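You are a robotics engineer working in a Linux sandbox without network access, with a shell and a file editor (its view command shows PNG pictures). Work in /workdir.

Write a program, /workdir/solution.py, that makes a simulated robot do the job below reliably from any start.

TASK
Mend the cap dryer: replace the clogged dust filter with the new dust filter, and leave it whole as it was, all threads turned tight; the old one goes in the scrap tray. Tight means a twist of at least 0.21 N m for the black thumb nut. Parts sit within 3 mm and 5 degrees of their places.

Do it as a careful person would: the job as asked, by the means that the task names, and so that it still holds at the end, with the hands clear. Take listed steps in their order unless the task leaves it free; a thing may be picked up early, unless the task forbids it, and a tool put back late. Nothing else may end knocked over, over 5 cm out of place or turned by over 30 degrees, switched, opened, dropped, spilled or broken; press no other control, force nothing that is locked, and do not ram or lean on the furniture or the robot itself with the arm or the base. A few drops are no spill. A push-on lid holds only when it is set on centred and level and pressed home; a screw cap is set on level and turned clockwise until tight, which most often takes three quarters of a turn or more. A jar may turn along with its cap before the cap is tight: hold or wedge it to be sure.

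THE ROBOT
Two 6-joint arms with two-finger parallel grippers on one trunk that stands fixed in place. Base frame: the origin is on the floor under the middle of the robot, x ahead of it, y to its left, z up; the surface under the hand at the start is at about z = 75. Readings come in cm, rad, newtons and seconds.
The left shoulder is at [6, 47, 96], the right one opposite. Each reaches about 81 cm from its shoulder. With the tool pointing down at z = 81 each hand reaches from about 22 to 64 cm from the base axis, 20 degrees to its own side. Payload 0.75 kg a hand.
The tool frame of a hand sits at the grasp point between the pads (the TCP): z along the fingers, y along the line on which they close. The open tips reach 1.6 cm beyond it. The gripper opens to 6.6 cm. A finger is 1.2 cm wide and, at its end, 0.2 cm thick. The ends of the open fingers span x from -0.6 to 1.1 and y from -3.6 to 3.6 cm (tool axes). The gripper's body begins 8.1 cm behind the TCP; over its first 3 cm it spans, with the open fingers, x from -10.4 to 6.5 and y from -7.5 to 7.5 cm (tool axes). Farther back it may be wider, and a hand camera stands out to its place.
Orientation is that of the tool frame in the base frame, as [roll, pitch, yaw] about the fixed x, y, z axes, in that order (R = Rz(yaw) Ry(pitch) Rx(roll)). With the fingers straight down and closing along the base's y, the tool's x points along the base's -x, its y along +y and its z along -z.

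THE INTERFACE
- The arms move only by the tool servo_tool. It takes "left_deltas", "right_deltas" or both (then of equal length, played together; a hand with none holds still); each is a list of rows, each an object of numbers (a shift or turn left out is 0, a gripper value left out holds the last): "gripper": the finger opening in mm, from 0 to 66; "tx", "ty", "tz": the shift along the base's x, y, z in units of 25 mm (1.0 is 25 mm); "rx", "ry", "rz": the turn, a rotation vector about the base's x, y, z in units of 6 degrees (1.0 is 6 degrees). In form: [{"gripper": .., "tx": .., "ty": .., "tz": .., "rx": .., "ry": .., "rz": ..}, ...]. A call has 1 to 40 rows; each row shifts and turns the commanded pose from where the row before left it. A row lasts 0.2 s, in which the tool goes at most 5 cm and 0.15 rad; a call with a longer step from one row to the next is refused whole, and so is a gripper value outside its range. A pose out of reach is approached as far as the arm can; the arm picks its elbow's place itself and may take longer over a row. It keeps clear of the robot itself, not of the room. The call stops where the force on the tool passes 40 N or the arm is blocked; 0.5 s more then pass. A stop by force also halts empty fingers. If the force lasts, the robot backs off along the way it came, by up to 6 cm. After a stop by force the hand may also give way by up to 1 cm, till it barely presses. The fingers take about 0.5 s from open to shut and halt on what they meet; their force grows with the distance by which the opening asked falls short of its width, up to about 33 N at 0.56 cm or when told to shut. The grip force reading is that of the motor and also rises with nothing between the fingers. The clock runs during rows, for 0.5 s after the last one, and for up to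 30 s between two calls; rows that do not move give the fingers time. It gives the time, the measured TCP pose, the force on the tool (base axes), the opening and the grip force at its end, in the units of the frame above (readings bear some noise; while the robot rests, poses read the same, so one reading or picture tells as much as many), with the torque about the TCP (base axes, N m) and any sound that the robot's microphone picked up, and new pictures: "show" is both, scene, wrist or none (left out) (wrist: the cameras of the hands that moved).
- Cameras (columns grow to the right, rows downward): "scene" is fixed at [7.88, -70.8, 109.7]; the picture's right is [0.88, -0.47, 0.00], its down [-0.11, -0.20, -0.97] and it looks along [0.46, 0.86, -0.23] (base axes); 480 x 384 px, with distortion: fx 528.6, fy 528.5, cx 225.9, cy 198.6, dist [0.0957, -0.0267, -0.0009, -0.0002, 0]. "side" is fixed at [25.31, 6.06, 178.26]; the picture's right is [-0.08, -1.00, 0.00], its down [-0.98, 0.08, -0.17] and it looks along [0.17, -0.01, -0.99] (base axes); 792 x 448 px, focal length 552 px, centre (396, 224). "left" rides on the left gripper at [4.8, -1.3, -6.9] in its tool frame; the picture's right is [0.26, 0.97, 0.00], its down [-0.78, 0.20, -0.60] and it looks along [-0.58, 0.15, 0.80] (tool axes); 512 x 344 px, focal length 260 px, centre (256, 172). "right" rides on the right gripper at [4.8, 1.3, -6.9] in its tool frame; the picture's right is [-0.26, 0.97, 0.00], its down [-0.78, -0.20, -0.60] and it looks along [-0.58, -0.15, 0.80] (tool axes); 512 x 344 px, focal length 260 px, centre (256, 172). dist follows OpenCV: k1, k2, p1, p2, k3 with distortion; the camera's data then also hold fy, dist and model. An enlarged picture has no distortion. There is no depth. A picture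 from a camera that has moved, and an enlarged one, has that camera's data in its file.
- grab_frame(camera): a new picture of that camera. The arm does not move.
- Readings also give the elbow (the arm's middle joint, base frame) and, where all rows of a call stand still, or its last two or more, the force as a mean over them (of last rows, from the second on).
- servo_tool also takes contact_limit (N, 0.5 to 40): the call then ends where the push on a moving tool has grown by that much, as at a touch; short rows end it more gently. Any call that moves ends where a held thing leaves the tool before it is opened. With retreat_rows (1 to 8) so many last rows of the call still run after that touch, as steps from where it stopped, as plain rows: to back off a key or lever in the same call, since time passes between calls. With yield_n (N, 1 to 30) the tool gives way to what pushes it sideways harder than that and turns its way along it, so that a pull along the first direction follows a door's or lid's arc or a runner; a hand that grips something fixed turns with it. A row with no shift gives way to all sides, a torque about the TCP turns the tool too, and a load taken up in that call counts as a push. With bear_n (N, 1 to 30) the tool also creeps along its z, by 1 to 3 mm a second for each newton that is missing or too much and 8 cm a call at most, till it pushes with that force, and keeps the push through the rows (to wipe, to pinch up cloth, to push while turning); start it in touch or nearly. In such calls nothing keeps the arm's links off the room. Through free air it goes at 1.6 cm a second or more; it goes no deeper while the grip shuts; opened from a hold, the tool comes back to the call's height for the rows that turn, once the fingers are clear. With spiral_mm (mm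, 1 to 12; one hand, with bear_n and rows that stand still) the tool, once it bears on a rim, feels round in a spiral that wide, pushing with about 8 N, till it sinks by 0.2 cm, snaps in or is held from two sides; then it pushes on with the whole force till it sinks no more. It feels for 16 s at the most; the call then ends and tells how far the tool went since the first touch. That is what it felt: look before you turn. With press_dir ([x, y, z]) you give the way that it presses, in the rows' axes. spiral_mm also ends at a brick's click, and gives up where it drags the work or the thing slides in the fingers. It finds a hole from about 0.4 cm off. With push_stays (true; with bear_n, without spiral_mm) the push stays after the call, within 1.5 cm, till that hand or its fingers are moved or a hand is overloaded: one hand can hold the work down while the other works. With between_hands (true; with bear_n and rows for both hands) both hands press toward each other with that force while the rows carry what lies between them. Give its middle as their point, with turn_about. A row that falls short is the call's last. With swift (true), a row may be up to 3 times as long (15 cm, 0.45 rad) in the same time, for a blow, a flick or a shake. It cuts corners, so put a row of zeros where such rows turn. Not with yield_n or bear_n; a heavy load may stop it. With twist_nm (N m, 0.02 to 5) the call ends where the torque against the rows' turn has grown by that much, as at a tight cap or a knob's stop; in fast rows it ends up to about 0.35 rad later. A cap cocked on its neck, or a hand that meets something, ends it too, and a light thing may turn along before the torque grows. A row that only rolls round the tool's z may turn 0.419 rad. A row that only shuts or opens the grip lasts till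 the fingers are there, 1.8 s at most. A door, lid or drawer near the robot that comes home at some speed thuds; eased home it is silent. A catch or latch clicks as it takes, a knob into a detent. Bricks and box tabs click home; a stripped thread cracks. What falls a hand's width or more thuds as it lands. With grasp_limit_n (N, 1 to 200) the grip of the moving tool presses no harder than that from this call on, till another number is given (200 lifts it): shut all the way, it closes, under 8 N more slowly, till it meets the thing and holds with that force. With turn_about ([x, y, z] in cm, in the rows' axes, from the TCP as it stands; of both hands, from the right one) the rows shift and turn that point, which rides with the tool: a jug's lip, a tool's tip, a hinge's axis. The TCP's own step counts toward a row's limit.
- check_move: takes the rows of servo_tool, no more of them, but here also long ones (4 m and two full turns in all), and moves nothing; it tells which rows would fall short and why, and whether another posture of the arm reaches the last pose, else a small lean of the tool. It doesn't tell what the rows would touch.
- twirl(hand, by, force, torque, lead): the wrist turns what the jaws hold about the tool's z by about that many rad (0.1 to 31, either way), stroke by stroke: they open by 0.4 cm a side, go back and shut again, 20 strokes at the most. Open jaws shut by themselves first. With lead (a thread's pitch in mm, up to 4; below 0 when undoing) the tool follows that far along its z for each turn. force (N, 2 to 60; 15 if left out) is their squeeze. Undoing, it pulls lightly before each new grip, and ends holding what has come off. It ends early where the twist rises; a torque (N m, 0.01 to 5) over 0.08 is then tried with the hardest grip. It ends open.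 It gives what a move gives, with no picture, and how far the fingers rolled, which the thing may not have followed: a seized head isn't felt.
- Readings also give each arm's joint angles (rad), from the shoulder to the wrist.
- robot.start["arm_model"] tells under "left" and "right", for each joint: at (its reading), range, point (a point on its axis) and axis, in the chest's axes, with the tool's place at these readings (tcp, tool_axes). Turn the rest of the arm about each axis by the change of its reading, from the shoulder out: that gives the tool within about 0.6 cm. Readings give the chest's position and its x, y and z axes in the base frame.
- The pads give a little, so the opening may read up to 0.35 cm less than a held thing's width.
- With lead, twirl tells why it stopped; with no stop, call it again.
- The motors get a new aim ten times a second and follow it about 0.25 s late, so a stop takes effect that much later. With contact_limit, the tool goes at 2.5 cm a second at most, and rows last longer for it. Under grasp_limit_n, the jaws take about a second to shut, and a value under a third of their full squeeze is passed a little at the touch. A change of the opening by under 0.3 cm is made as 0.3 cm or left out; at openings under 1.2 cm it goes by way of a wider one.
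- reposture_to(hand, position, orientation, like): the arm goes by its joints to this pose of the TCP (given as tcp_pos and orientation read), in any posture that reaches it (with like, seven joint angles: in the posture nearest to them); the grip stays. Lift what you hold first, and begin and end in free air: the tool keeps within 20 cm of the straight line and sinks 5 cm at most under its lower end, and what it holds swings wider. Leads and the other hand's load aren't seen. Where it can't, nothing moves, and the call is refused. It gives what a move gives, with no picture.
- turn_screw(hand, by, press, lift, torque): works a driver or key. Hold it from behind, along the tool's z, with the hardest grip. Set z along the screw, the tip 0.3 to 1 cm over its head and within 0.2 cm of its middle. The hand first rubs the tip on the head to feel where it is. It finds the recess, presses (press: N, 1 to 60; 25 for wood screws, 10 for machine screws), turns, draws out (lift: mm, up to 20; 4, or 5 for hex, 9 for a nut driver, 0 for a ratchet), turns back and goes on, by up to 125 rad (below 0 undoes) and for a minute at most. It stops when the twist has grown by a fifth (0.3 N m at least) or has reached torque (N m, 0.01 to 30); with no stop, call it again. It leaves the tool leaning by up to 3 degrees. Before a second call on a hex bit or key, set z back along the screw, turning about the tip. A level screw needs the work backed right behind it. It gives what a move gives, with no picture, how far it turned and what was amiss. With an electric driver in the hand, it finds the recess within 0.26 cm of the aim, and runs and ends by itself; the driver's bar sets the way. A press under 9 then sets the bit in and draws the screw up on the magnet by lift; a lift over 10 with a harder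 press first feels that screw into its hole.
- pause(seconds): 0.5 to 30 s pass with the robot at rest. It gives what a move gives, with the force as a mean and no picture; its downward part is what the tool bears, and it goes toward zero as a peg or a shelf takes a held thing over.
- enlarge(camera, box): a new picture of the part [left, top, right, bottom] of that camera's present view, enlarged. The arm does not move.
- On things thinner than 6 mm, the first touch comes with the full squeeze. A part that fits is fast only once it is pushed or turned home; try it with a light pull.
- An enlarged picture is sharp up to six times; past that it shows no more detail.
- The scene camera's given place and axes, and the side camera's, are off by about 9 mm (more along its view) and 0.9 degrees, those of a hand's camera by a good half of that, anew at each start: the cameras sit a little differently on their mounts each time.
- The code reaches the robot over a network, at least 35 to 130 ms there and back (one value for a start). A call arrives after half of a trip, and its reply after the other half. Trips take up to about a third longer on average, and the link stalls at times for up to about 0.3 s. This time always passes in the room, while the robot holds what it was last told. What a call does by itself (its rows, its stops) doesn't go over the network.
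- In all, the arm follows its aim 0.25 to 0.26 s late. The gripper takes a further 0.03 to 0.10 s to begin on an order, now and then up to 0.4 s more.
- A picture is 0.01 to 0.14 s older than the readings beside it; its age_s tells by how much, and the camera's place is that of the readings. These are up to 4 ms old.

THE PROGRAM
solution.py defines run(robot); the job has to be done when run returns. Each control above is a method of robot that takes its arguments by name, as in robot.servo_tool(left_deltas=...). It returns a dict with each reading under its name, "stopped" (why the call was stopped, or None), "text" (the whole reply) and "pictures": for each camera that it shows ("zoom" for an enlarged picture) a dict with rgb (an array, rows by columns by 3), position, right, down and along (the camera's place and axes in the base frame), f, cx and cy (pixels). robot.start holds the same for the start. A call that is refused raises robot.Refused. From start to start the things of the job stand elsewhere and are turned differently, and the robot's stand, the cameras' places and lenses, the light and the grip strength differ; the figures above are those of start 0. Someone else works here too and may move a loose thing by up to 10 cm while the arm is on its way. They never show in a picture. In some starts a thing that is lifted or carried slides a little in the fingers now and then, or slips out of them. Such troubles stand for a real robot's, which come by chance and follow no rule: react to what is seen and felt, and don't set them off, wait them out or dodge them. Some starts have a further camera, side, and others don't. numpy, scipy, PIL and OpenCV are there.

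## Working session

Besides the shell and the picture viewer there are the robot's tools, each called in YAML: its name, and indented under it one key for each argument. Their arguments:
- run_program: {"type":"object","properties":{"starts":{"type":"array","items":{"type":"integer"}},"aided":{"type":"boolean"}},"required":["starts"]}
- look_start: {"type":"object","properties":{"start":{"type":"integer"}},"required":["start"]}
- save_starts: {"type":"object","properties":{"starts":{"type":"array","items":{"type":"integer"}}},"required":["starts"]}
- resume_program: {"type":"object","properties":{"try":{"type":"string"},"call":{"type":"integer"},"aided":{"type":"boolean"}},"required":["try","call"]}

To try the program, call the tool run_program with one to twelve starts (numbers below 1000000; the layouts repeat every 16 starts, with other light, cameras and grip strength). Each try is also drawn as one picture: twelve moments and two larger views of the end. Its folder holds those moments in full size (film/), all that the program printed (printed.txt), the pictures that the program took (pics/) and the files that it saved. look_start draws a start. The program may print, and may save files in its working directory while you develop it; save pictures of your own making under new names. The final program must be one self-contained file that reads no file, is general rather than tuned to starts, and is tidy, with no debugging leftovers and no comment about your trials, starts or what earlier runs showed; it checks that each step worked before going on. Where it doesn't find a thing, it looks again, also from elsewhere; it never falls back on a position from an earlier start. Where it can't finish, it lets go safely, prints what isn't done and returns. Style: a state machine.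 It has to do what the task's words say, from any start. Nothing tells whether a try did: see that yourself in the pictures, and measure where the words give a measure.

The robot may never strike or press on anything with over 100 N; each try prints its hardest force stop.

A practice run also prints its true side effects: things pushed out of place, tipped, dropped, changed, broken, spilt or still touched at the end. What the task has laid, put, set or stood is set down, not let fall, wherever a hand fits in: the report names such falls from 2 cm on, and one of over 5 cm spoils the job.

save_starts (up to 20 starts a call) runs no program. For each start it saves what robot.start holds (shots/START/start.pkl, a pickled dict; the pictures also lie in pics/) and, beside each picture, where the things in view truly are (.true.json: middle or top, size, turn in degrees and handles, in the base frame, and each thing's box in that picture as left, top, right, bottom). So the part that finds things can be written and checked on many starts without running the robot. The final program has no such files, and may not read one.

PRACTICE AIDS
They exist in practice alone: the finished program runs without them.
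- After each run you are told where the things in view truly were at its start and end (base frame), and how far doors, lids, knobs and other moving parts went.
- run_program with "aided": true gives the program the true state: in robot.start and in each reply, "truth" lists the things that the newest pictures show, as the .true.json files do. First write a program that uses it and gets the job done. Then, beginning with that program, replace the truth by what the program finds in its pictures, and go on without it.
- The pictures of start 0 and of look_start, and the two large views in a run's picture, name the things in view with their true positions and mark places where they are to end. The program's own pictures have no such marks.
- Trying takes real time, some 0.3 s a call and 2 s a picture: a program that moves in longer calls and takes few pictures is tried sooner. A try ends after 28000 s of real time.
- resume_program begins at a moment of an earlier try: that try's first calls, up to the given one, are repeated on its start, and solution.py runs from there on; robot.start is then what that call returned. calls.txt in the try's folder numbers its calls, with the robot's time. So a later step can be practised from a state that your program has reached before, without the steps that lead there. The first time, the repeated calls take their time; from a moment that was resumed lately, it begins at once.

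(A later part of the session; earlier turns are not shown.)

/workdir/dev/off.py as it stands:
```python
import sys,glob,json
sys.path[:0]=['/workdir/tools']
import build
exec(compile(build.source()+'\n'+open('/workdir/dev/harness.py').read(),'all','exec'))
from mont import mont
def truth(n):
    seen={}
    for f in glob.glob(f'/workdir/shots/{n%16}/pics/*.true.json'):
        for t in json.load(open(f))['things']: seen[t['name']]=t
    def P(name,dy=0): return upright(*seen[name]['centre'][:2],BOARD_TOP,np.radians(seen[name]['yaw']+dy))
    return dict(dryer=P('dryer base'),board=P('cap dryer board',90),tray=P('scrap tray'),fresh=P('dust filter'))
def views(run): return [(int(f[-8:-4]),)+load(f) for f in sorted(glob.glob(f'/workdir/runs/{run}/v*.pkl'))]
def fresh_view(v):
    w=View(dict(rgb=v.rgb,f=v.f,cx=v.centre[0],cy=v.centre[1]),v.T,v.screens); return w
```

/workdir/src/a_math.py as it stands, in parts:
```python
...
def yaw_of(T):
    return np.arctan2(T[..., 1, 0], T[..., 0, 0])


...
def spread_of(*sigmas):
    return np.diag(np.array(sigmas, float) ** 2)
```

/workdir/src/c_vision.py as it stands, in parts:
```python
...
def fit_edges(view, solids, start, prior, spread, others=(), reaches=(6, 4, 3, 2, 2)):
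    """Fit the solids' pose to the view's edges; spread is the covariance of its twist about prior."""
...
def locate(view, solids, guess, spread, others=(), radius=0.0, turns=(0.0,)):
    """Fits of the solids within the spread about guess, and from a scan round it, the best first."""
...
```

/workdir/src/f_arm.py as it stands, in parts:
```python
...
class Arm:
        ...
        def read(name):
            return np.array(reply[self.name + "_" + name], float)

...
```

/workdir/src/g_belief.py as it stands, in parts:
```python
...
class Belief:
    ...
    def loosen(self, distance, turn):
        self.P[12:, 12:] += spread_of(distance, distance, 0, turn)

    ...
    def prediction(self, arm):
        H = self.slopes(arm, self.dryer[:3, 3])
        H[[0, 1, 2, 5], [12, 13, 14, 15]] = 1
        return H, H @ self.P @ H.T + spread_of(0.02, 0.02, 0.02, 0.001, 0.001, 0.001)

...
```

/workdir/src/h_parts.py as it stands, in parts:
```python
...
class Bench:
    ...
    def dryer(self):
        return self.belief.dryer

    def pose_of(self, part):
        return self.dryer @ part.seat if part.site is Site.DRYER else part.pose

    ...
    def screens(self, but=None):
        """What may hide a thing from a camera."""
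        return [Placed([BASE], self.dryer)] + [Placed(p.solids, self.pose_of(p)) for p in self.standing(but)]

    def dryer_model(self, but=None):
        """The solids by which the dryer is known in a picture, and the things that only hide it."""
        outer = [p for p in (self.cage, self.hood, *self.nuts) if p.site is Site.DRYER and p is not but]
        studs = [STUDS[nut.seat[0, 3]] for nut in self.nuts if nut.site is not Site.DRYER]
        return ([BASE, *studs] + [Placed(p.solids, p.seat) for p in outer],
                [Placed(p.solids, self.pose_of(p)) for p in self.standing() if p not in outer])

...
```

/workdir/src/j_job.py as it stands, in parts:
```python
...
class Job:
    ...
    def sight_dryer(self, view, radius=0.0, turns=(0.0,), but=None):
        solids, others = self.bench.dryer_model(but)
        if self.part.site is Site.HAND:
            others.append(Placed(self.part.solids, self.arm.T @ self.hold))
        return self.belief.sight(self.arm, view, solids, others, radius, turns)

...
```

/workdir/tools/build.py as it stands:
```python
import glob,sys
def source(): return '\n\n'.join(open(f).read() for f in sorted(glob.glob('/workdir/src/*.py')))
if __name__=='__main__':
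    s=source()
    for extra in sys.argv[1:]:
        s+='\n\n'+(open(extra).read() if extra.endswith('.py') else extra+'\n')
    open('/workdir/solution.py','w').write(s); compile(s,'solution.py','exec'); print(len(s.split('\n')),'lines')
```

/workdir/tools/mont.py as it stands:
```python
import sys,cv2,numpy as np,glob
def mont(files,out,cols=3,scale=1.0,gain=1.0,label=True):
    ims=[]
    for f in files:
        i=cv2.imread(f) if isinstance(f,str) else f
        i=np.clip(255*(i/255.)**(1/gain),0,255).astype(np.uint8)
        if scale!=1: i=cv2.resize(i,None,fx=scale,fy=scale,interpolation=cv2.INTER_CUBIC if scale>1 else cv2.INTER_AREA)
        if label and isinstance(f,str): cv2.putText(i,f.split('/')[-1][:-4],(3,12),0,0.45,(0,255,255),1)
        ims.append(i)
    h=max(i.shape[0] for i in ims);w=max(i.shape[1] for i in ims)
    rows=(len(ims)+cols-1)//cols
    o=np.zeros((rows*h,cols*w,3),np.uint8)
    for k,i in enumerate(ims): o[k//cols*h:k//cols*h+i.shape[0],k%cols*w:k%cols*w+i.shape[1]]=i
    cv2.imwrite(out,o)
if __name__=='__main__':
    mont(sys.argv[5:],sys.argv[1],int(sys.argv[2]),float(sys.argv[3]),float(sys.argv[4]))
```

```bash
cd /workdir; cut -c1-190 runs/029_start4/log.txt | sed 's/ off \[.*//' | head -150
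```

```text
30 t=55 real=0 CHOOSE dome cage [([34.0, 10.4, 93.1], -103.0, 0), ([34.0, 10.4, 81.5], -103.0, 0)]
30 t=55 real=0 PLAN dome cage 
31 t=62 real=4 APPROACH dome cage left -> BOARD lean 0
    34 sight ok 0.59/130 tool rel [-0.01 -0.04 -0.04] [-0.1 -0.1 -0.2] dryer [33.9  10.28 75.83] 77.4
    37 sight ok 0.62/130 tool rel [ 0. -0.  0.] [-0.1 -0.   0. ] dryer [33.91 10.28 75.83] 77.4
37 t=70 real=11 GRASP dome cage 
    41 sight ok 0.58/116 tool rel [ 0.01 -0.   -0.  ] [-0. -0.  0.] dryer [33.91 10.29 75.83] 77.4
45 t=81 real=18 LIFT dome cage 
    49 inspect_hold 0.57/110 [ 0.06 -0.03  0.02] [-0.1 -0.2  0. ] at [34.08 10.1  96.45] tilt 0.5 0.6s
    49 inspect_hold 0.42/76 [ 0.21 -0.9  -0.58] [-4.9 -0.2  0.6] at [33.92 10.23 95.94] tilt 3.8 0.6s
    49 inspect_hold 0.56/108 [-0.25  0.98 -0.05] [8.  2.4 0.1] at [34.08 10.1  96.45] tilt 0.5 0.6s
    49 inspect_hold 0.43/78 [ 0.51 -1.86 -0.83] [-12.9  -2.7   0.6] at [33.91 10.26 95.95] tilt 3.9 0.4s
    49 inspect_hold 0.45/82 [-0.52  1.92 -0.8 ] [18.1  5.8  0.1] at [34.12 10.05 95.93] tilt 1.5 0.4s
    49 inspect_hold 0.31/56 [-0.38 -0.47 -0.31] [-0.5  1.5  6.9] at [32.65 12.88 97.04] tilt 28.5 0.7s
    49 inspect_hold 0.20/40 [-0.67  2.45 -0.56] [18.8  4.8  1.5] at [34.36  9.33 96.69] tilt 9.7 0.5s
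49 t=86 real=25 CARRY dome cage 
52 t=101 real=33 SET_DOWN dome cage 
    54 inspect_hold 0.66/126 [ 0.01 -0.   -0.05] [-0.1  0.   0. ] at [43.27 34.72 78.08] tilt 0.7 0.6s
    bear 2.0 None t: 105.0
    pressed [-0.02 -0.03 -0.19] [ 0.2 -0.   0.1] part in dryer [25.83 -4.16  0.57] F [ 1.7 -0.5  3.7] 1.0s
56 t=105 real=36 RELEASE dome cage 
    61 find_loose 0.73/151 [ 0.01 -0.05  0.01] [ 0.2  0.1 -0. ] at [43.63 34.53 75.81] tilt 0.2 0.7s
61 t=109 real=39 CHOOSE dome cage [([43.8, 34.5, 79.7], 90.0, 0), ([34.0, 10.4, 81.5], -103.0, 0)]
61 t=109 real=39 CHOOSE first thumb nut [([35.9, 18.4, 82.5], -103.0, 0), ([32.2, 2.4, 82.5], -103.0, 0), ([34.0, 10.4, 81.5], -103.0, 0)]
61 t=109 real=39 UNSCREW first thumb nut 
    strokes left lean 8 sweep 0.84
    66 sight ok 0.78/122 tool rel [0.1  0.01 0.12] [ 0.2 -0.1 -0.2] dryer [33.87 10.29 75.83] 77.4
    69 sight ok 0.71/110 tool rel [ 0.01  0.02 -0.03] [ 0. -0.  0.] dryer [33.88 10.29 75.81] 77.4
    wrench (-1, inf) [0.14 0.09]
    wrench (-1, inf) [0.11 0.1 ]
    wrench (-1, inf) [0.1  0.06]
    ! call 136 stopped in row 4 (left hand): the held thing left the tool; the commanded pose is now the measured one []
163 t=434 real=285 CHOOSE first thumb nut [([36.0, 18.0, 82.5], -103.0, 0), ([32.2, 2.1, 83.1], 153.0, 0), ([34.1, 10.0, 81.5], -103.0, 0)]
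163 t=434 real=285 PLAN first thumb nut 
163 t=434 real=286 APPROACH first thumb nut left -> BOARD lean 0
    166 sight ok 0.85/121 tool rel [0.28 0.09 0.03] [ 0.2 -0.1  0.5] dryer [33.9  10.07 75.81] 77.1
    169 sight ok 0.77/115 tool rel [ 0.04 -0.01 -0.02] [-0.   0.  -0.1] dryer [33.88 10.05 75.79] 77.3
169 t=442 real=294 GRASP first thumb nut 
    174 sight ok 0.76/111 tool rel [ 0.    0.02 -0.01] [-0.  -0.  -0.1] dryer [33.9  10.04 75.78] 77.3
178 t=452 real=300 LIFT first thumb nut 
    182 sight ok 0.82/66 tool rel [ 0.01  0.   -0.  ] [-0.  0. -0.] dryer [33.91 10.03 75.78] 77.3
    185 inspect_hold 0.88/68 [-0.09  0.    0.05] [ 0.4  0.2 -0. ] at [32.17  1.94 85.51] tilt 0.2 0.3s
185 t=458 real=306 CARRY first thumb nut 
188 t=466 real=312 SET_DOWN first thumb nut 
    190 inspect_hold 0.96/70 [-0.01  0.   -0.01] [-0.1  0.7 -0. ] at [23.06 13.97 78.26] tilt 1.3 0.3s
    bear 2.0 None t: 469.8
    pressed [ 0.   -0.03 -0.24] [ 0. -0.  0.] part in dryer [ 1.31 11.09  0.46] F [ 0.8 -1.   4.5] 0.9s
192 t=470 real=315 RELEASE first thumb nut 
    197 find_loose 0.95/70 [0.04 0.06 0.02] [-0.3  0.4  0. ] at [23.42 13.8  75.82] tilt 0.5 0.4s
197 t=474 real=318 CHOOSE first thumb nut [([36.0, 18.0, 82.5], -103.0, 0), ([23.7, 13.7, 76.5], 78.0, 0), ([34.1, 10.0, 81.5], -103.0, 0)]
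197 t=474 real=318 CHOOSE second thumb nut [([36.0, 18.0, 82.5], -103.0, 0), ([23.7, 13.7, 76.5], 78.0, 0), ([34.1, 10.0, 81.5], -103.0, 0)]
197 t=474 real=318 UNSCREW second thumb nut 
    strokes left lean 11 sweep 0.84
    202 sight ok 0.80/124 tool rel [-0.13 -0.08 -0.01] [-0.5  0.1  0.4] dryer [33.92 10.11 75.8 ] 76.8
    205 sight ok 0.80/126 tool rel [-0.01  0.02 -0.02] [-0.1 -0.   0. ] dryer [33.96 10.11 75.8 ] 76.6
    wrench (-1, inf) [0.2  0.17]
    wrench (-1, inf) [0.26 0.1 ]
    wrench (-1, inf) [0.19 0.1 ]
    wrench (-1, inf) [0.09 0.07]
315 t=829 real=575 CHOOSE second thumb nut [([36.0, 18.2, 83.1], -1.0, 0), ([23.8, 13.7, 76.5], 78.0, 0), ([34.1, 10.2, 81.5], -103.0, 0)]
315 t=829 real=575 PLAN second thumb nut 
315 t=829 real=575 APPROACH second thumb nut left -> BOARD lean 5
    320 sight ok 0.82/168 tool rel [-0.09  0.14 -0.07] [-0.3  0.2 -0.2] dryer [34.17 10.08 75.8 ] 76.8
    323 sight ok 0.80/159 tool rel [ 0.01 -0.04 -0.01] [ 0.1 -0.  -0.1] dryer [34.15 10.07 75.81] 76.9
323 t=842 real=585 GRASP second thumb nut 
    327 sight ok 0.84/148 tool rel [ 0.   -0.01  0.01] [-0.  -0.  -0.1] dryer [34.12 10.08 75.82] 77.0
329 t=849 real=593 LIFT second thumb nut 
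    333 sight ok 0.84/108 tool rel [ 0.01 -0.01 -0.  ] [-0. -0. -0.] dryer [34.13 10.08 75.82] 77.0
    336 inspect_hold 0.90/65 [ 0.02  0.03 -0.01] [-0.3 -0.4  0. ] at [36.   18.   85.28] tilt 0.5 0.3s
336 t=855 real=600 CARRY second thumb nut 
339 t=861 real=604 SET_DOWN second thumb nut 
    341 inspect_hold 0.89/62 [ 0.03 -0.01 -0.03] [-0.1 -0.1 -0. ] at [48.09 21.2  78.48] tilt 0.5 0.3s
    bear 2.0 None t: 864.3
    pressed [-0.02  0.02 -0.17] [ 0. -0.  0.] part in dryer [ 13.92 -11.     0.56] F [ 0.6 -0.1  4. ] 0.9s
343 t=864 real=608 RELEASE second thumb nut 
    348 find_loose 0.91/68 [-0.01  0.01 -0.06] [ 0.2 -0.8  0. ] at [47.97 21.18 75.74] tilt 0.8 0.4s
348 t=868 real=611 CHOOSE second thumb nut [([47.9, 21.3, 76.5], 29.0, 0), ([23.8, 13.7, 76.5], 78.0, 0), ([34.1, 10.2, 81.5], -103.0, 0)]
348 t=868 real=611 CHOOSE air hood [([34.2, 10.2, 88.0], -103.0, 0), ([34.1, 10.2, 81.5], -103.0, 0)]
348 t=868 real=611 PLAN air hood 
348 t=868 real=618 APPROACH air hood left -> BOARD lean 10
    352 sight ok 0.80/213 tool rel [0.03 0.2  0.08] [-0.1 -0.2 -0.1] dryer [34.26 10.02 75.84] 77.5
    355 sight ok 0.75/178 tool rel [-0.04  0.    0.01] [0.  0.1 0. ] dryer [34.24 10.02 75.85] 77.5
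355 t=885 real=627 GRASP air hood 
    359 sight ok 0.78/181 tool rel [ 0.02 -0.03 -0.  ] [ 0.1 -0.   0.1] dryer [34.2  10.04 75.86] 77.4
360 t=893 real=634 LIFT air hood 
    365 inspect_hold 0.86/178 [0.01 0.06 0.05] [-0.1 -0.  -0.3] at [34.25  9.96 88.95] tilt 0.2 0.5s
365 t=899 real=642 CARRY air hood 
368 t=912 real=652 SET_DOWN air hood 
    370 inspect_hold 0.88/182 [-0.   -0.01  0.02] [-0. -0. -0.] at [47.75  8.01 78.63] tilt 0.2 0.5s
    bear 2.0 None t: 915.5
    pressed [ 0.01  0.07 -0.22] [0.2 0.2 0. ] part in dryer [  0.94 -13.81   0.21] F [-7.7  6.6  0.6] 1.0s
372 t=916 real=656 RELEASE air hood 
    377 find_loose 0.95/181 [ 0.01 -0.06  0.12] [-0.2 -0.7 -0. ] at [47.89  7.89 75.92] tilt 0.7 0.9s
377 t=920 real=661 CHOOSE air hood [([47.9, 8.1, 82.5], 105.0, 0), ([34.1, 10.2, 81.5], -103.0, 0)]
377 t=920 real=661 CHOOSE filter guard [([34.1, 10.3, 86.6], -103.0, 0), ([34.1, 10.2, 81.5], -103.0, 0)]
377 t=920 real=661 PLAN filter guard 
377 t=920 real=662 APPROACH filter guard left -> BOARD lean 0
    381 sight ok 1.00/55 tool rel [ 0.05 -0.05 -0.05] [-0.  -0.1  0.1] dryer [34.18 10.03 75.86] 77.4
    384 sight ok 1.00/57 tool rel [-0.01 -0.04 -0.02] [0.  0.  0.1] dryer [34.16 10.02 75.87] 77.4
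384 t=933 real=670 GRASP filter guard 
    388 sight ok 1.00/54 tool rel [-0.01 -0.02  0.  ] [ 0.  0. -0.] dryer [34.15 10.03 75.88] 77.3
390 t=940 real=674 LIFT filter guard 
    394 inspect_hold 0.80/183 [0.06 0.   0.02] [0.  0.1 0. ] at [34.09 10.1  88.85] tilt 0.5 0.5s
394 t=943 real=678 CARRY filter guard 
397 t=950 real=683 SET_DOWN filter guard 
    399 inspect_hold 0.74/168 [-0.01 -0.   -0.01] [-0.1  0.1  0. ] at [24.58 22.96 77.99] tilt 0.3 0.5s
    bear 2.0 None t: 953.8
    pressed [-0.01 -0.01 -0.19] [ 0. -0.  0.] part in dryer [10.26 12.1   0.47] F [-2.1  0.9  3.6] 1.0s
401 t=954 real=686 RELEASE filter guard 
    406 find_loose 0.80/178 [0.03 0.   0.01] [ 0.2 -0.1 -0. ] at [24.63 22.7  75.81] tilt 0.3 0.6s
406 t=958 real=689 CHOOSE filter guard [([24.7, 22.9, 76.6], -105.0, 0), ([34.1, 10.2, 81.5], -103.0, 0)]
406 t=958 real=689 CHOOSE charcoal filter [([34.1, 10.3, 84.8], -103.0, 0), ([34.1, 10.2, 81.5], -103.0, 0)]
406 t=958 real=689 PLAN charcoal filter 
406 t=958 real=693 APPROACH charcoal filter left -> BOARD lean 0
    409 sight ok 1.00/71 tool rel [0.04 0.01 0.03] [0. 0. 0.] dryer [34.15 10.   75.88] 77.3
    412 sight ok 1.00/70 tool rel [-0.    0.   -0.02] [-0.  0. -0.] dryer [34.16 10.   75.88] 77.3
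412 t=968 real=699 GRASP charcoal filter 
    417 sight ok 1.00/66 tool rel [-0.01 -0.03 -0.01] [ 0.1 -0.   0. ] dryer [34.13 10.   75.89] 77.4
419 t=976 real=704 LIFT charcoal filter 
    423 inspect_hold 0.92/207 [-0.02  0.06 -0.02] [ 0.1  0.  -0. ] at [34.13 10.02 88.78] tilt 0.1 0.5s
423 t=980 real=710 CARRY charcoal filter 
426 t=990 real=716 SET_DOWN charcoal filter 
    428 inspect_hold 0.89/200 [-0.  0. -0.] [0.1 0.1 0. ] at [24.94 -5.44 78.51] tilt 0.1 0.6s
    bear 2.0 None t: 994.0
    pressed [-0.09 -0.03 -0.21] [ 0. -0.  0.] part in dryer [-17.22   5.83   0.5 ] F [ 0.7 -0.1  2.8] 1.0s
430 t=994 real=719 RELEASE charcoal filter 
    435 find_loose 0.98/201 [ 0.06 -0.05  0.13] [-0.4 -0.5 -0. ] at [24.74 -5.58 75.93] tilt 0.6 0.8s
435 t=998 real=723 CHOOSE charcoal filter [([24.8, -5.3, 76.8], 122.0, 0), ([34.1, 10.2, 81.5], -103.0, 0)]
435 t=998 real=723 CHOOSE clogged dust filter [([34.2, 10.2, 82.5], -103.0, 0), ([34.1, 10.2, 81.5], -103.0, 0)]
435 t=998 real=723 PLAN clogged dust filter 
437 t=1010 real=727 APPROACH clogged dust filter right -> TRAY lean 20
    440 sight ok 0.88/75 tool rel [-0.22 -0.04 -0.07] [0.1 0.1 0. ] dryer [34.15 10.16 75.89] 77.2
    443 sight ok 0.91/77 tool rel [-0.04 -0.   -0.02] [ 0.1 -0.1  0. ] dryer [34.16 10.22 75.89] 77.0
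443 t=1019 real=735 GRASP clogged dust filter 
    448 sight ok 0.81/76 tool rel [-0.04 -0.01  0.01] [ 0. -0. -0.] dryer [34.16 10.22 75.88] 77.0
451 t=1028 real=740 LIFT clogged dust filter 
    455 inspect_hold 0.91/200 [-0.06 -0.01  0.07] [-0.2  0.   0. ] at [34.22 10.41 88.56] tilt 0.8 0.6s
455 t=1033 real=745 CARRY clogged dust filter 
458 t=1041 real=751 SET_DOWN clogged dust filter 
    460 inspect_hold 0.92/202 [-0.01  0.    0.01] [0.  0.1 0. ] at [ 46.61 -12.19  80.4 ] tilt 0.2 0.5s
460 t=1042 real=753 RECOVER clogged dust filter !!!!!! the tray isn't where it was
    463 inspect_hold 0.92/201 [ 0.  0. -0.] [ 0. -0. -0.] at [ 46.39 -12.37  81.63] tilt 0.7 0.6s
463 t=1045 real=756 CARRY clogged dust filter 
464 t=1048 real=759 SET_DOWN clogged dust filter 
    466 inspect_hold 0.92/203 [-0. -0.  0.] [-0.1 -0.  -0. ] at [ 46.83 -11.77  80.58] tilt 0.6 0.6s
466 t=1049 real=761 RECOVER clogged dust filter !!!!!! the tray isn't where it was
```

```bash
cd /workdir; grep -l twirl runs/*/calls.txt | head -30; grep -h twirl runs/*/calls.txt | cut -c1-260 | head -40; grep -n twirl -r src_old dev | cut -c1-220 | head
```

```text
runs/006_start7/calls.txt
runs/010_start4/calls.txt
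runs/012_start4/calls.txt
runs/013_start4/calls.txt
runs/014_start4/calls.txt
runs/015_start4/calls.txt
runs/016_start4/calls.txt
runs/017_start4/calls.txt
runs/018_start4/calls.txt
runs/019_start4/calls.txt
runs/020_start4/calls.txt
runs/021_start4/calls.txt
runs/022_start4/calls.txt
runs/023_start4/calls.txt
runs/024_start4/calls.txt
runs/025_start4/calls.txt
runs/026_start4/calls.txt
26 30.9 s twirl
27 33.0 s twirl
28 35.0 s twirl
53 59.7 s twirl
54 126.3 s twirl
55 128.3 s twirl
53 60.1 s twirl
54 80.5 s twirl
55 105.6 s twirl
53 59.7 s twirl
54 126.3 s twirl
55 128.3 s twirl
53 59.7 s twirl
54 126.3 s twirl
55 128.3 s twirl
53 59.7 s twirl
54 126.3 s twirl
55 128.3 s twirl
53 59.7 s twirl
54 126.3 s twirl
55 128.3 s twirl
53 59.7 s twirl
54 126.3 s twirl
55 128.3 s twirl
53 59.7 s twirl
54 126.3 s twirl
55 128.3 s twirl
53 59.7 s twirl
54 126.3 s twirl
55 128.3 s twirl
53 59.7 s twirl
54 126.3 s twirl
55 128.3 s twirl
53 59.7 s twirl
54 126.3 s twirl
55 128.3 s twirl
53 59.7 s twirl
54 126.3 s twirl
55 128.3 s twirl
53 59.7 s twirl
```

```bash
cd /workdir; for r in 006_start7 010_start4 012_start4 013_start4 014_start4; do echo == $r; grep -i -A3 twirl runs/$r/printed.txt runs/$r/log.txt 2>/dev/null | cut -c1-330 | head -24; done; ls src_old
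```

```text
== 006_start7
== 010_start4
== 012_start4
== 013_start4
== 014_start4
a_math.py
b_solids.py
c_vision.py
d_hand.py
e_chain.py
f_arm.py
g_belief.py
```

```bash
cd /workdir; for r in 006_start7 010_start4 012_start4 013_start4; do echo == $r; ls runs/$r | grep -v -e jpg -e pkl | head; cut -c1-260 runs/$r/printed.txt | tail -22; done
```

```text
== 006_start7
calls.txt
film
film.png
log.txt
pics
printed.txt
solution.py
== 010_start4
calls.txt
film
film.png
log.txt
o0.png
o1.png
o2.png
o3.png
o4.png
pics
== 012_start4
a0.png
a1.png
a2.png
b0.png
b1.png
b2.png
b3.png
b4.png
b5.png
calls.txt
== 013_start4
b0.png
b1.png
b10.png
b11.png
b12.png
b13.png
b14.png
b15.png
b16.png
b17.png
```

```bash
cd /workdir; for r in 006_start7 010_start4 012_start4 013_start4; do echo == $r; cut -c1-250 runs/$r/log.txt | tail -24; grep -n twirl runs/$r/solution.py | cut -c1-250; done
```

```text
== 006_start7
t: 35.0
left_tcp_pos: [29.87, 34.95, 100.22]
left_orientation: [-3.136, 0.002, -3.136]
left_contact_force: [2.3, -0.5, -0.5]
left_mean force: [2.03, -1.31, -0.12]
left_moment: [0.0, 0.03, -0.01]
left_gripper_width: 6.61
left_finger_force: 0.1
left_joint angles: [0.466, -0.283, 0.0, 2.065, 0.003, 1.356, 0.468]
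left_elbow: [3.59, 48.19, 126.51]
right_tcp_pos: [33.37, -23.71, 101.07]
right_orientation: [-3.105, 0.003, -3.129]
right_contact_force: [1.3, 1.0, -2.7]
right_mean force: [1.25, 0.76, -2.42]
right_moment: [0.07, -0.07, 0.04]
right_gripper_width: 0.0
right_finger_force: 20.5
right_joint angles: [0.721, 0.026, 0.0, 1.703, -0.03, 1.433, 0.714]
right_elbow: [11.11, -42.52, 125.81]
chest position: [0.03, -0.02, 96.0]
chest axes: [[1.0, 0.0, 0.0], [0.0, 1.0, 0.0], [0.0, 0.0, 1.0]]
fingers rolled: 0.0
strokes: 0
stopped: the jaws are shut, and hold nothing
18:        r=d.call('twirl',hand=h,by=by,lead=1); print(r['text'])
== 010_start4
[44.67 33.07 83.01] [1.5 0.3 3.2] None
[44.69 33.06 82.77] [ 1.3 -0.5  3.3] None
[44.7  33.02 82.52] [ 2.2 -0.6  3.4] None
[44.69 33.03 82.31] [ 0.6 -0.2  5.7] None
[44.73 32.95 82.22] [-1.   0.  10.7] None
[44.83 32.94 82.2 ] [-0.8  0.4 16.5] None
[44.93 32.89 82.2 ] [-2.7  0.9 20.9] None
{'stopped': None, 't': 59.7, 'tcp_pos': [45.21, 33.32, 83.4], 'orientation': [3.13, -0.016, 1.763], 'contact_force': [0.2, 0.1, 0.4], 'mean force': [-0.3, 0.28, 0.19], 'moment': [-0.03, 0.05, 0.03], 'gripper_width': 3.27, 'finger_force': 0.1, 'joint 
{'stopped': 'the grip shut on nothing', 't': 126.3, 'tcp_pos': [45.39, 33.11, 82.65], 'orientation': [-3.138, -0.026, 0.857], 'contact_force': [4.0, -2.0, -2.4], 'mean force': [3.3, -1.32, -1.8], 'moment': [0.06, 0.15, 0.02], 'gripper_width': 6.14, '
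{'stopped': 'the jaws are shut, and hold nothing', 't': 128.3, 'tcp_pos': [45.31, 33.13, 82.71], 'orientation': [-3.133, -0.023, 0.856], 'contact_force': [-4.8, 1.0, -1.8], 'mean force': [-3.87, 1.27, -2.69], 'moment': [-0.18, -0.24, 0.02], 'gripper_
(0.7647058823529411, 182) [-0.11  0.13  0.02  1.73  0.53  1.45] [33.62 10.03 75.75] -103.26466409825768
(0.7300613496932515, 119) [-0.11  0.08  0.04  1.75  0.51  1.63] [33.62 10.03 75.75] -103.09789702157353
(0.7092511013215859, 161) [-0.12  0.09  0.28  1.76  0.25  1.93] [33.64 10.02 75.6 ] -102.91210833189827
(0.673469387755102, 165) [-0.1  -0.04  0.21  2.    0.28  1.67] [33.59 10.01 75.69] -102.94400062895498
(0.6693548387096774, 166) [-0.14 -0.09  0.26  1.97  0.35  1.5 ] [33.56 10.01 75.71] -103.06402655233418
STATE at call 75
11:        r=L.call('twirl',hand='left',by=by,lead=1*np.sign(by)); print(brief(r,'left'))
== 012_start4
chest axes: [[1.0, 0.0, 0.0], [0.0, 1.0, 0.0], [0.0, 0.0, 1.0]]
STATE at call 94
grip 2.67 33.4 [ 6.4 -5.8 -0.3] [-0.07  0.26  0.03]
turn 112.11321601915314 2.67 [ 7.5 -6.3  0.7] [-0.1  -0.15 -0.09] None
turn 116.00164854156176 2.71 [ 6.  -4.5 -0.1] [ 0.04 -0.31 -0.13] None
turn 120.44046632203653 2.71 [ 7.5 -5.4 -0.9] [-0.08 -0.23 -0.03] None
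turn 124.76533689129353 2.71 [ 6.7 -4.9 -0.2] [ 0.   -0.32 -0.01] None
turn 128.3974660181839 2.71 [ 3.1 -3.6 -0.9] [ 0.07 -0.53 -0.05] None
turn 132.6312649802493 2.71 [ 5.1 -4.2  0.1] [ 0.04 -0.39 -0.01] None
turn 136.9130704587659 2.71 [ 4.2 -3.7  0.3] [-0.02 -0.52  0.01] None
turn 140.98161954685062 2.71 [ 3.5 -3.   0.1] [-0.09 -0.71 -0.04] None
[([35.9, 18.4, 82.5], -72.0, 0)] [([34.0, 10.4, 81.5], -103.0, 0)]
stroke 2.57 2.57 [-2.5  2.1 -0.2] [-0.13 -0.24  0.02] None [ 0.15  0.05 -0.42] [-1.  -0.3  0.5]
[([35.7, 18.5, 82.5], -2.0, 0)] [([34.0, 10.5, 81.5], -102.0, 0)]
stroke 2.74 2.74 [-4.9  4.1 -0.7] [-0.25 -0.28  0.04] None [ 0.14  0.02 -0.51] [-1.8 -0.7  0.7]
[([35.7, 18.5, 82.5], 63.0, 0)] [([34.0, 10.5, 81.5], -102.0, 0)]
stroke 2.54 2.54 [-6.8  5.5  2.1] [-0.19 -0.21  0.1 ] None [ 0.15  0.02 -0.58] [-2.7 -1.8  1. ]
[([35.7, 18.5, 82.6], 132.0, 0)] [([33.9, 10.5, 81.5], -102.0, 0)]
stroke 2.74 2.74 [-5.6  5.1 -0.6] [-0.18 -0.34  0.03] None [ 0.19  0.07 -0.51] [-3.4 -2.5  1.3]
[([35.6, 18.5, 82.6], -162.0, 0)] [([33.9, 10.5, 81.5], -102.0, 0)]
stroke 2.54 2.57 [-5.6  4.9  0.1] [-0.16 -0.26 -0.01] None [ 0.22 -0.05 -0.49] [-4.3 -3.3  1.6]
[([35.6, 18.5, 82.6], -93.0, 0)] [([33.9, 10.5, 81.5], -102.0, 0)]
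stroke 2.74 2.77 [-4.1  3.8 -0.7] [-0.22 -0.32  0.03] None [ 0.18  0.06 -0.47] [-4.8 -3.4  1.5]
[([35.6, 18.6, 82.6], -25.0, 0)] [([33.9, 10.5, 81.5], -102.0, 0)]
== 013_start4
313 10 [([39.7, 17.8, 83.0], -101.0, 0)] [([36.2, 10.4, 81.5], -115.0, 0)] [-0.38  0.52 -1.12] [ 0.6  0.8 -0.2]
STATE at call 156
None
331 11 [([39.7, 17.8, 83.0], -32.0, 0)] [([36.2, 10.4, 81.5], -115.0, 0)] [-0.29  0.26 -0.85] [ 0.6  0.5 -0.2]
None
348 12 [([39.7, 17.8, 83.0], -3.0, 0)] [([36.2, 10.4, 81.5], -115.0, 0)] [ 0.22 -0.22 -0.05] [-0.6 -0.7 -0.4]
None
367 13 [([39.7, 17.8, 83.0], 5.0, 0)] [([36.2, 10.4, 81.5], -115.0, 0)] [ 0.09  0.14 -0.54] [-0.1  0.2 -0.5]
None
386 14 [([39.7, 17.8, 83.0], 5.0, 0)] [([36.2, 10.4, 81.5], -115.0, 0)] [ 0.16 -0.03 -0.33] [-0.6  0.1  0.1]
None
403 15 [([39.7, 17.8, 83.0], 5.0, 0)] [([36.2, 10.4, 81.5], -115.0, 0)] [-0.3   0.23 -1.32] [0.6 0.3 0.1]
None
420 16 [([39.7, 17.8, 83.0], 5.0, 0)] [([36.2, 10.4, 81.5], -115.0, 0)] [ 0.15 -0.12 -0.35] [-0.3 -0.2 -0.6]
None
438 17 [([39.7, 17.8, 83.0], 5.0, 0)] [([36.2, 10.4, 81.5], -115.0, 0)] [-0.3   0.36 -1.22] [0.5 1.  0.3]
None
454 18 [([39.7, 17.8, 83.0], 5.0, 0)] [([36.2, 10.4, 81.5], -115.0, 0)] [ 0.28 -0.34 -0.4 ] [-0.4 -0.8 -0.5]
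None
472 19 [([39.7, 17.8, 83.0], 5.0, 0)] [([36.2, 10.4, 81.5], -115.0, 0)] [-0.02  0.19 -0.99] [-0.  -0.1 -0.1]
None
490 20 [([39.7, 17.8, 83.0], 5.0, 0)] [([36.2, 10.4, 81.5], -115.0, 0)] [ 0.07 -0.11 -0.6 ] [-0.2  0.   0.1]
None
507 21 [([39.7, 17.8, 83.0], 5.0, 0)] [([36.2, 10.4, 81.5], -115.0, 0)] [-0.17  0.39 -1.31] [0.4 0.4 0.2]
```

```bash
cd /workdir; cat > dev/t3.py <<'EOF'
exec(open('/workdir/dev/off.py').read())
import time
for n,v,job in views(sys.argv[1]):
    if n<int(sys.argv[2]): continue
    nut,b=job.part,job.bench
    t=time.process_time()
    job.belief.loosen(0.2,0.02)
    D=b.dryer
    S=job.belief.prediction(job.arm)[1]
    ok=job.sight_dryer(v,1.2,but=nut)
    sol,oth=b.dryer_model(nut)
    f0=fit_edges(v,sol,b.dryer,b.dryer,S,oth,(2,))
    f=locate(v,nut.solids,b.pose_of(nut),spread_of(.15,.15,.2,.01,.01,.01),b.screens(nut))[0]
    print(n,ok,'%.2f/%d'%(f0.share,f0.count),'dryer',b.dryer[:3,3],'%.1f'%np.degrees(yaw_of(b.dryer)),'nut %.2f/%d'%(f.share,f.count),(inv(b.dryer)@f.T)[:3,3].round(2),'%.1fs'%(time.process_time()-t))
EOF
python3 dev/t3.py 032_start3 160; rm -f v/m.png; python3 tools/mont.py v/m.png 2 0.9 1.0 runs/032_start3/o0169.jpg runs/032_start3/o0227.jpg
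```

```text
169 True 0.71/44 dryer [36.67 -9.51 75.83] 80.1 nut 0.81/72 [8.18 0.01 6.04] 1.8s
173 True 0.84/58 dryer [36.73 -9.58 75.83] 80.1 nut 0.77/71 [8.18 0.04 6.08] 1.8s
179 True 0.83/58 dryer [36.65 -9.44 75.83] 81.1 nut 0.69/63 [8.19 0.05 6.08] 1.7s
184 True 0.81/57 dryer [36.5  -9.33 75.83] 80.9 nut 0.74/68 [8.17 0.05 6.12] 1.7s
190 True 0.81/61 dryer [36.5  -9.31 75.83] 80.8 nut 0.84/75 [8.18 0.04 6.12] 1.4s
194 True 0.79/57 dryer [36.5  -9.28 75.83] 81.0 nut 0.73/66 [8.18 0.04 6.13] 1.5s
197 True 0.83/59 dryer [36.5  -9.27 75.83] 80.9 nut 0.74/69 [8.18 0.04 6.16] 1.2s
203 True 0.81/57 dryer [36.45 -9.21 75.83] 81.1 nut 0.80/74 [8.17 0.02 6.19] 1.4s
209 True 0.82/60 dryer [36.44 -9.23 75.83] 81.2 nut 0.80/73 [8.19 0.04 6.21] 1.3s
213 True 0.84/62 dryer [36.42 -9.16 75.83] 81.1 nut 0.85/75 [8.19 0.05 6.22] 1.3s
217 True 0.82/61 dryer [36.35 -9.06 75.83] 81.9 nut 0.87/79 [8.2  0.05 6.25] 1.3s
221 True 0.81/61 dryer [36.18 -8.9  75.83] 81.9 nut 0.84/76 [8.19 0.05 6.28] 1.4s
227 True 0.79/55 dryer [36.1  -8.81 75.83] 82.0 nut 0.77/73 [8.17 0.04 6.31] 1.2s
233 True 0.80/56 dryer [36.05 -8.76 75.83] 82.1 nut 0.70/64 [8.17 0.03 6.32] 1.1s
239 True 0.77/58 dryer [36.05 -8.72 75.83] 82.4 nut 0.88/79 [8.17 0.04 6.34] 1.3s
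244 True 0.78/49 dryer [35.9  -8.57 75.83] 83.1 nut 0.84/81 [8.16 0.02 6.37] 1.2s
250 True 0.79/53 dryer [35.75 -8.47 75.83] 83.1 nut 0.77/72 [8.15 0.02 6.39] 1.1s
256 True 0.86/55 dryer [35.64 -8.41 75.83] 84.2 nut 0.83/79 [8.19 0.05 6.39] 1.2s
261 True 0.83/58 dryer [35.31 -8.17 75.82] 83.5 nut 0.83/77 [8.2  0.13 6.48] 1.2s
267 True 0.74/50 dryer [35.22 -8.13 75.82] 84.3 nut 0.83/79 [8.14 0.02 6.43] 1.2s
272 True 0.78/53 dryer [35.12 -8.12 75.83] 84.8 nut 0.87/79 [8.22 0.05 6.27] 1.2s
```

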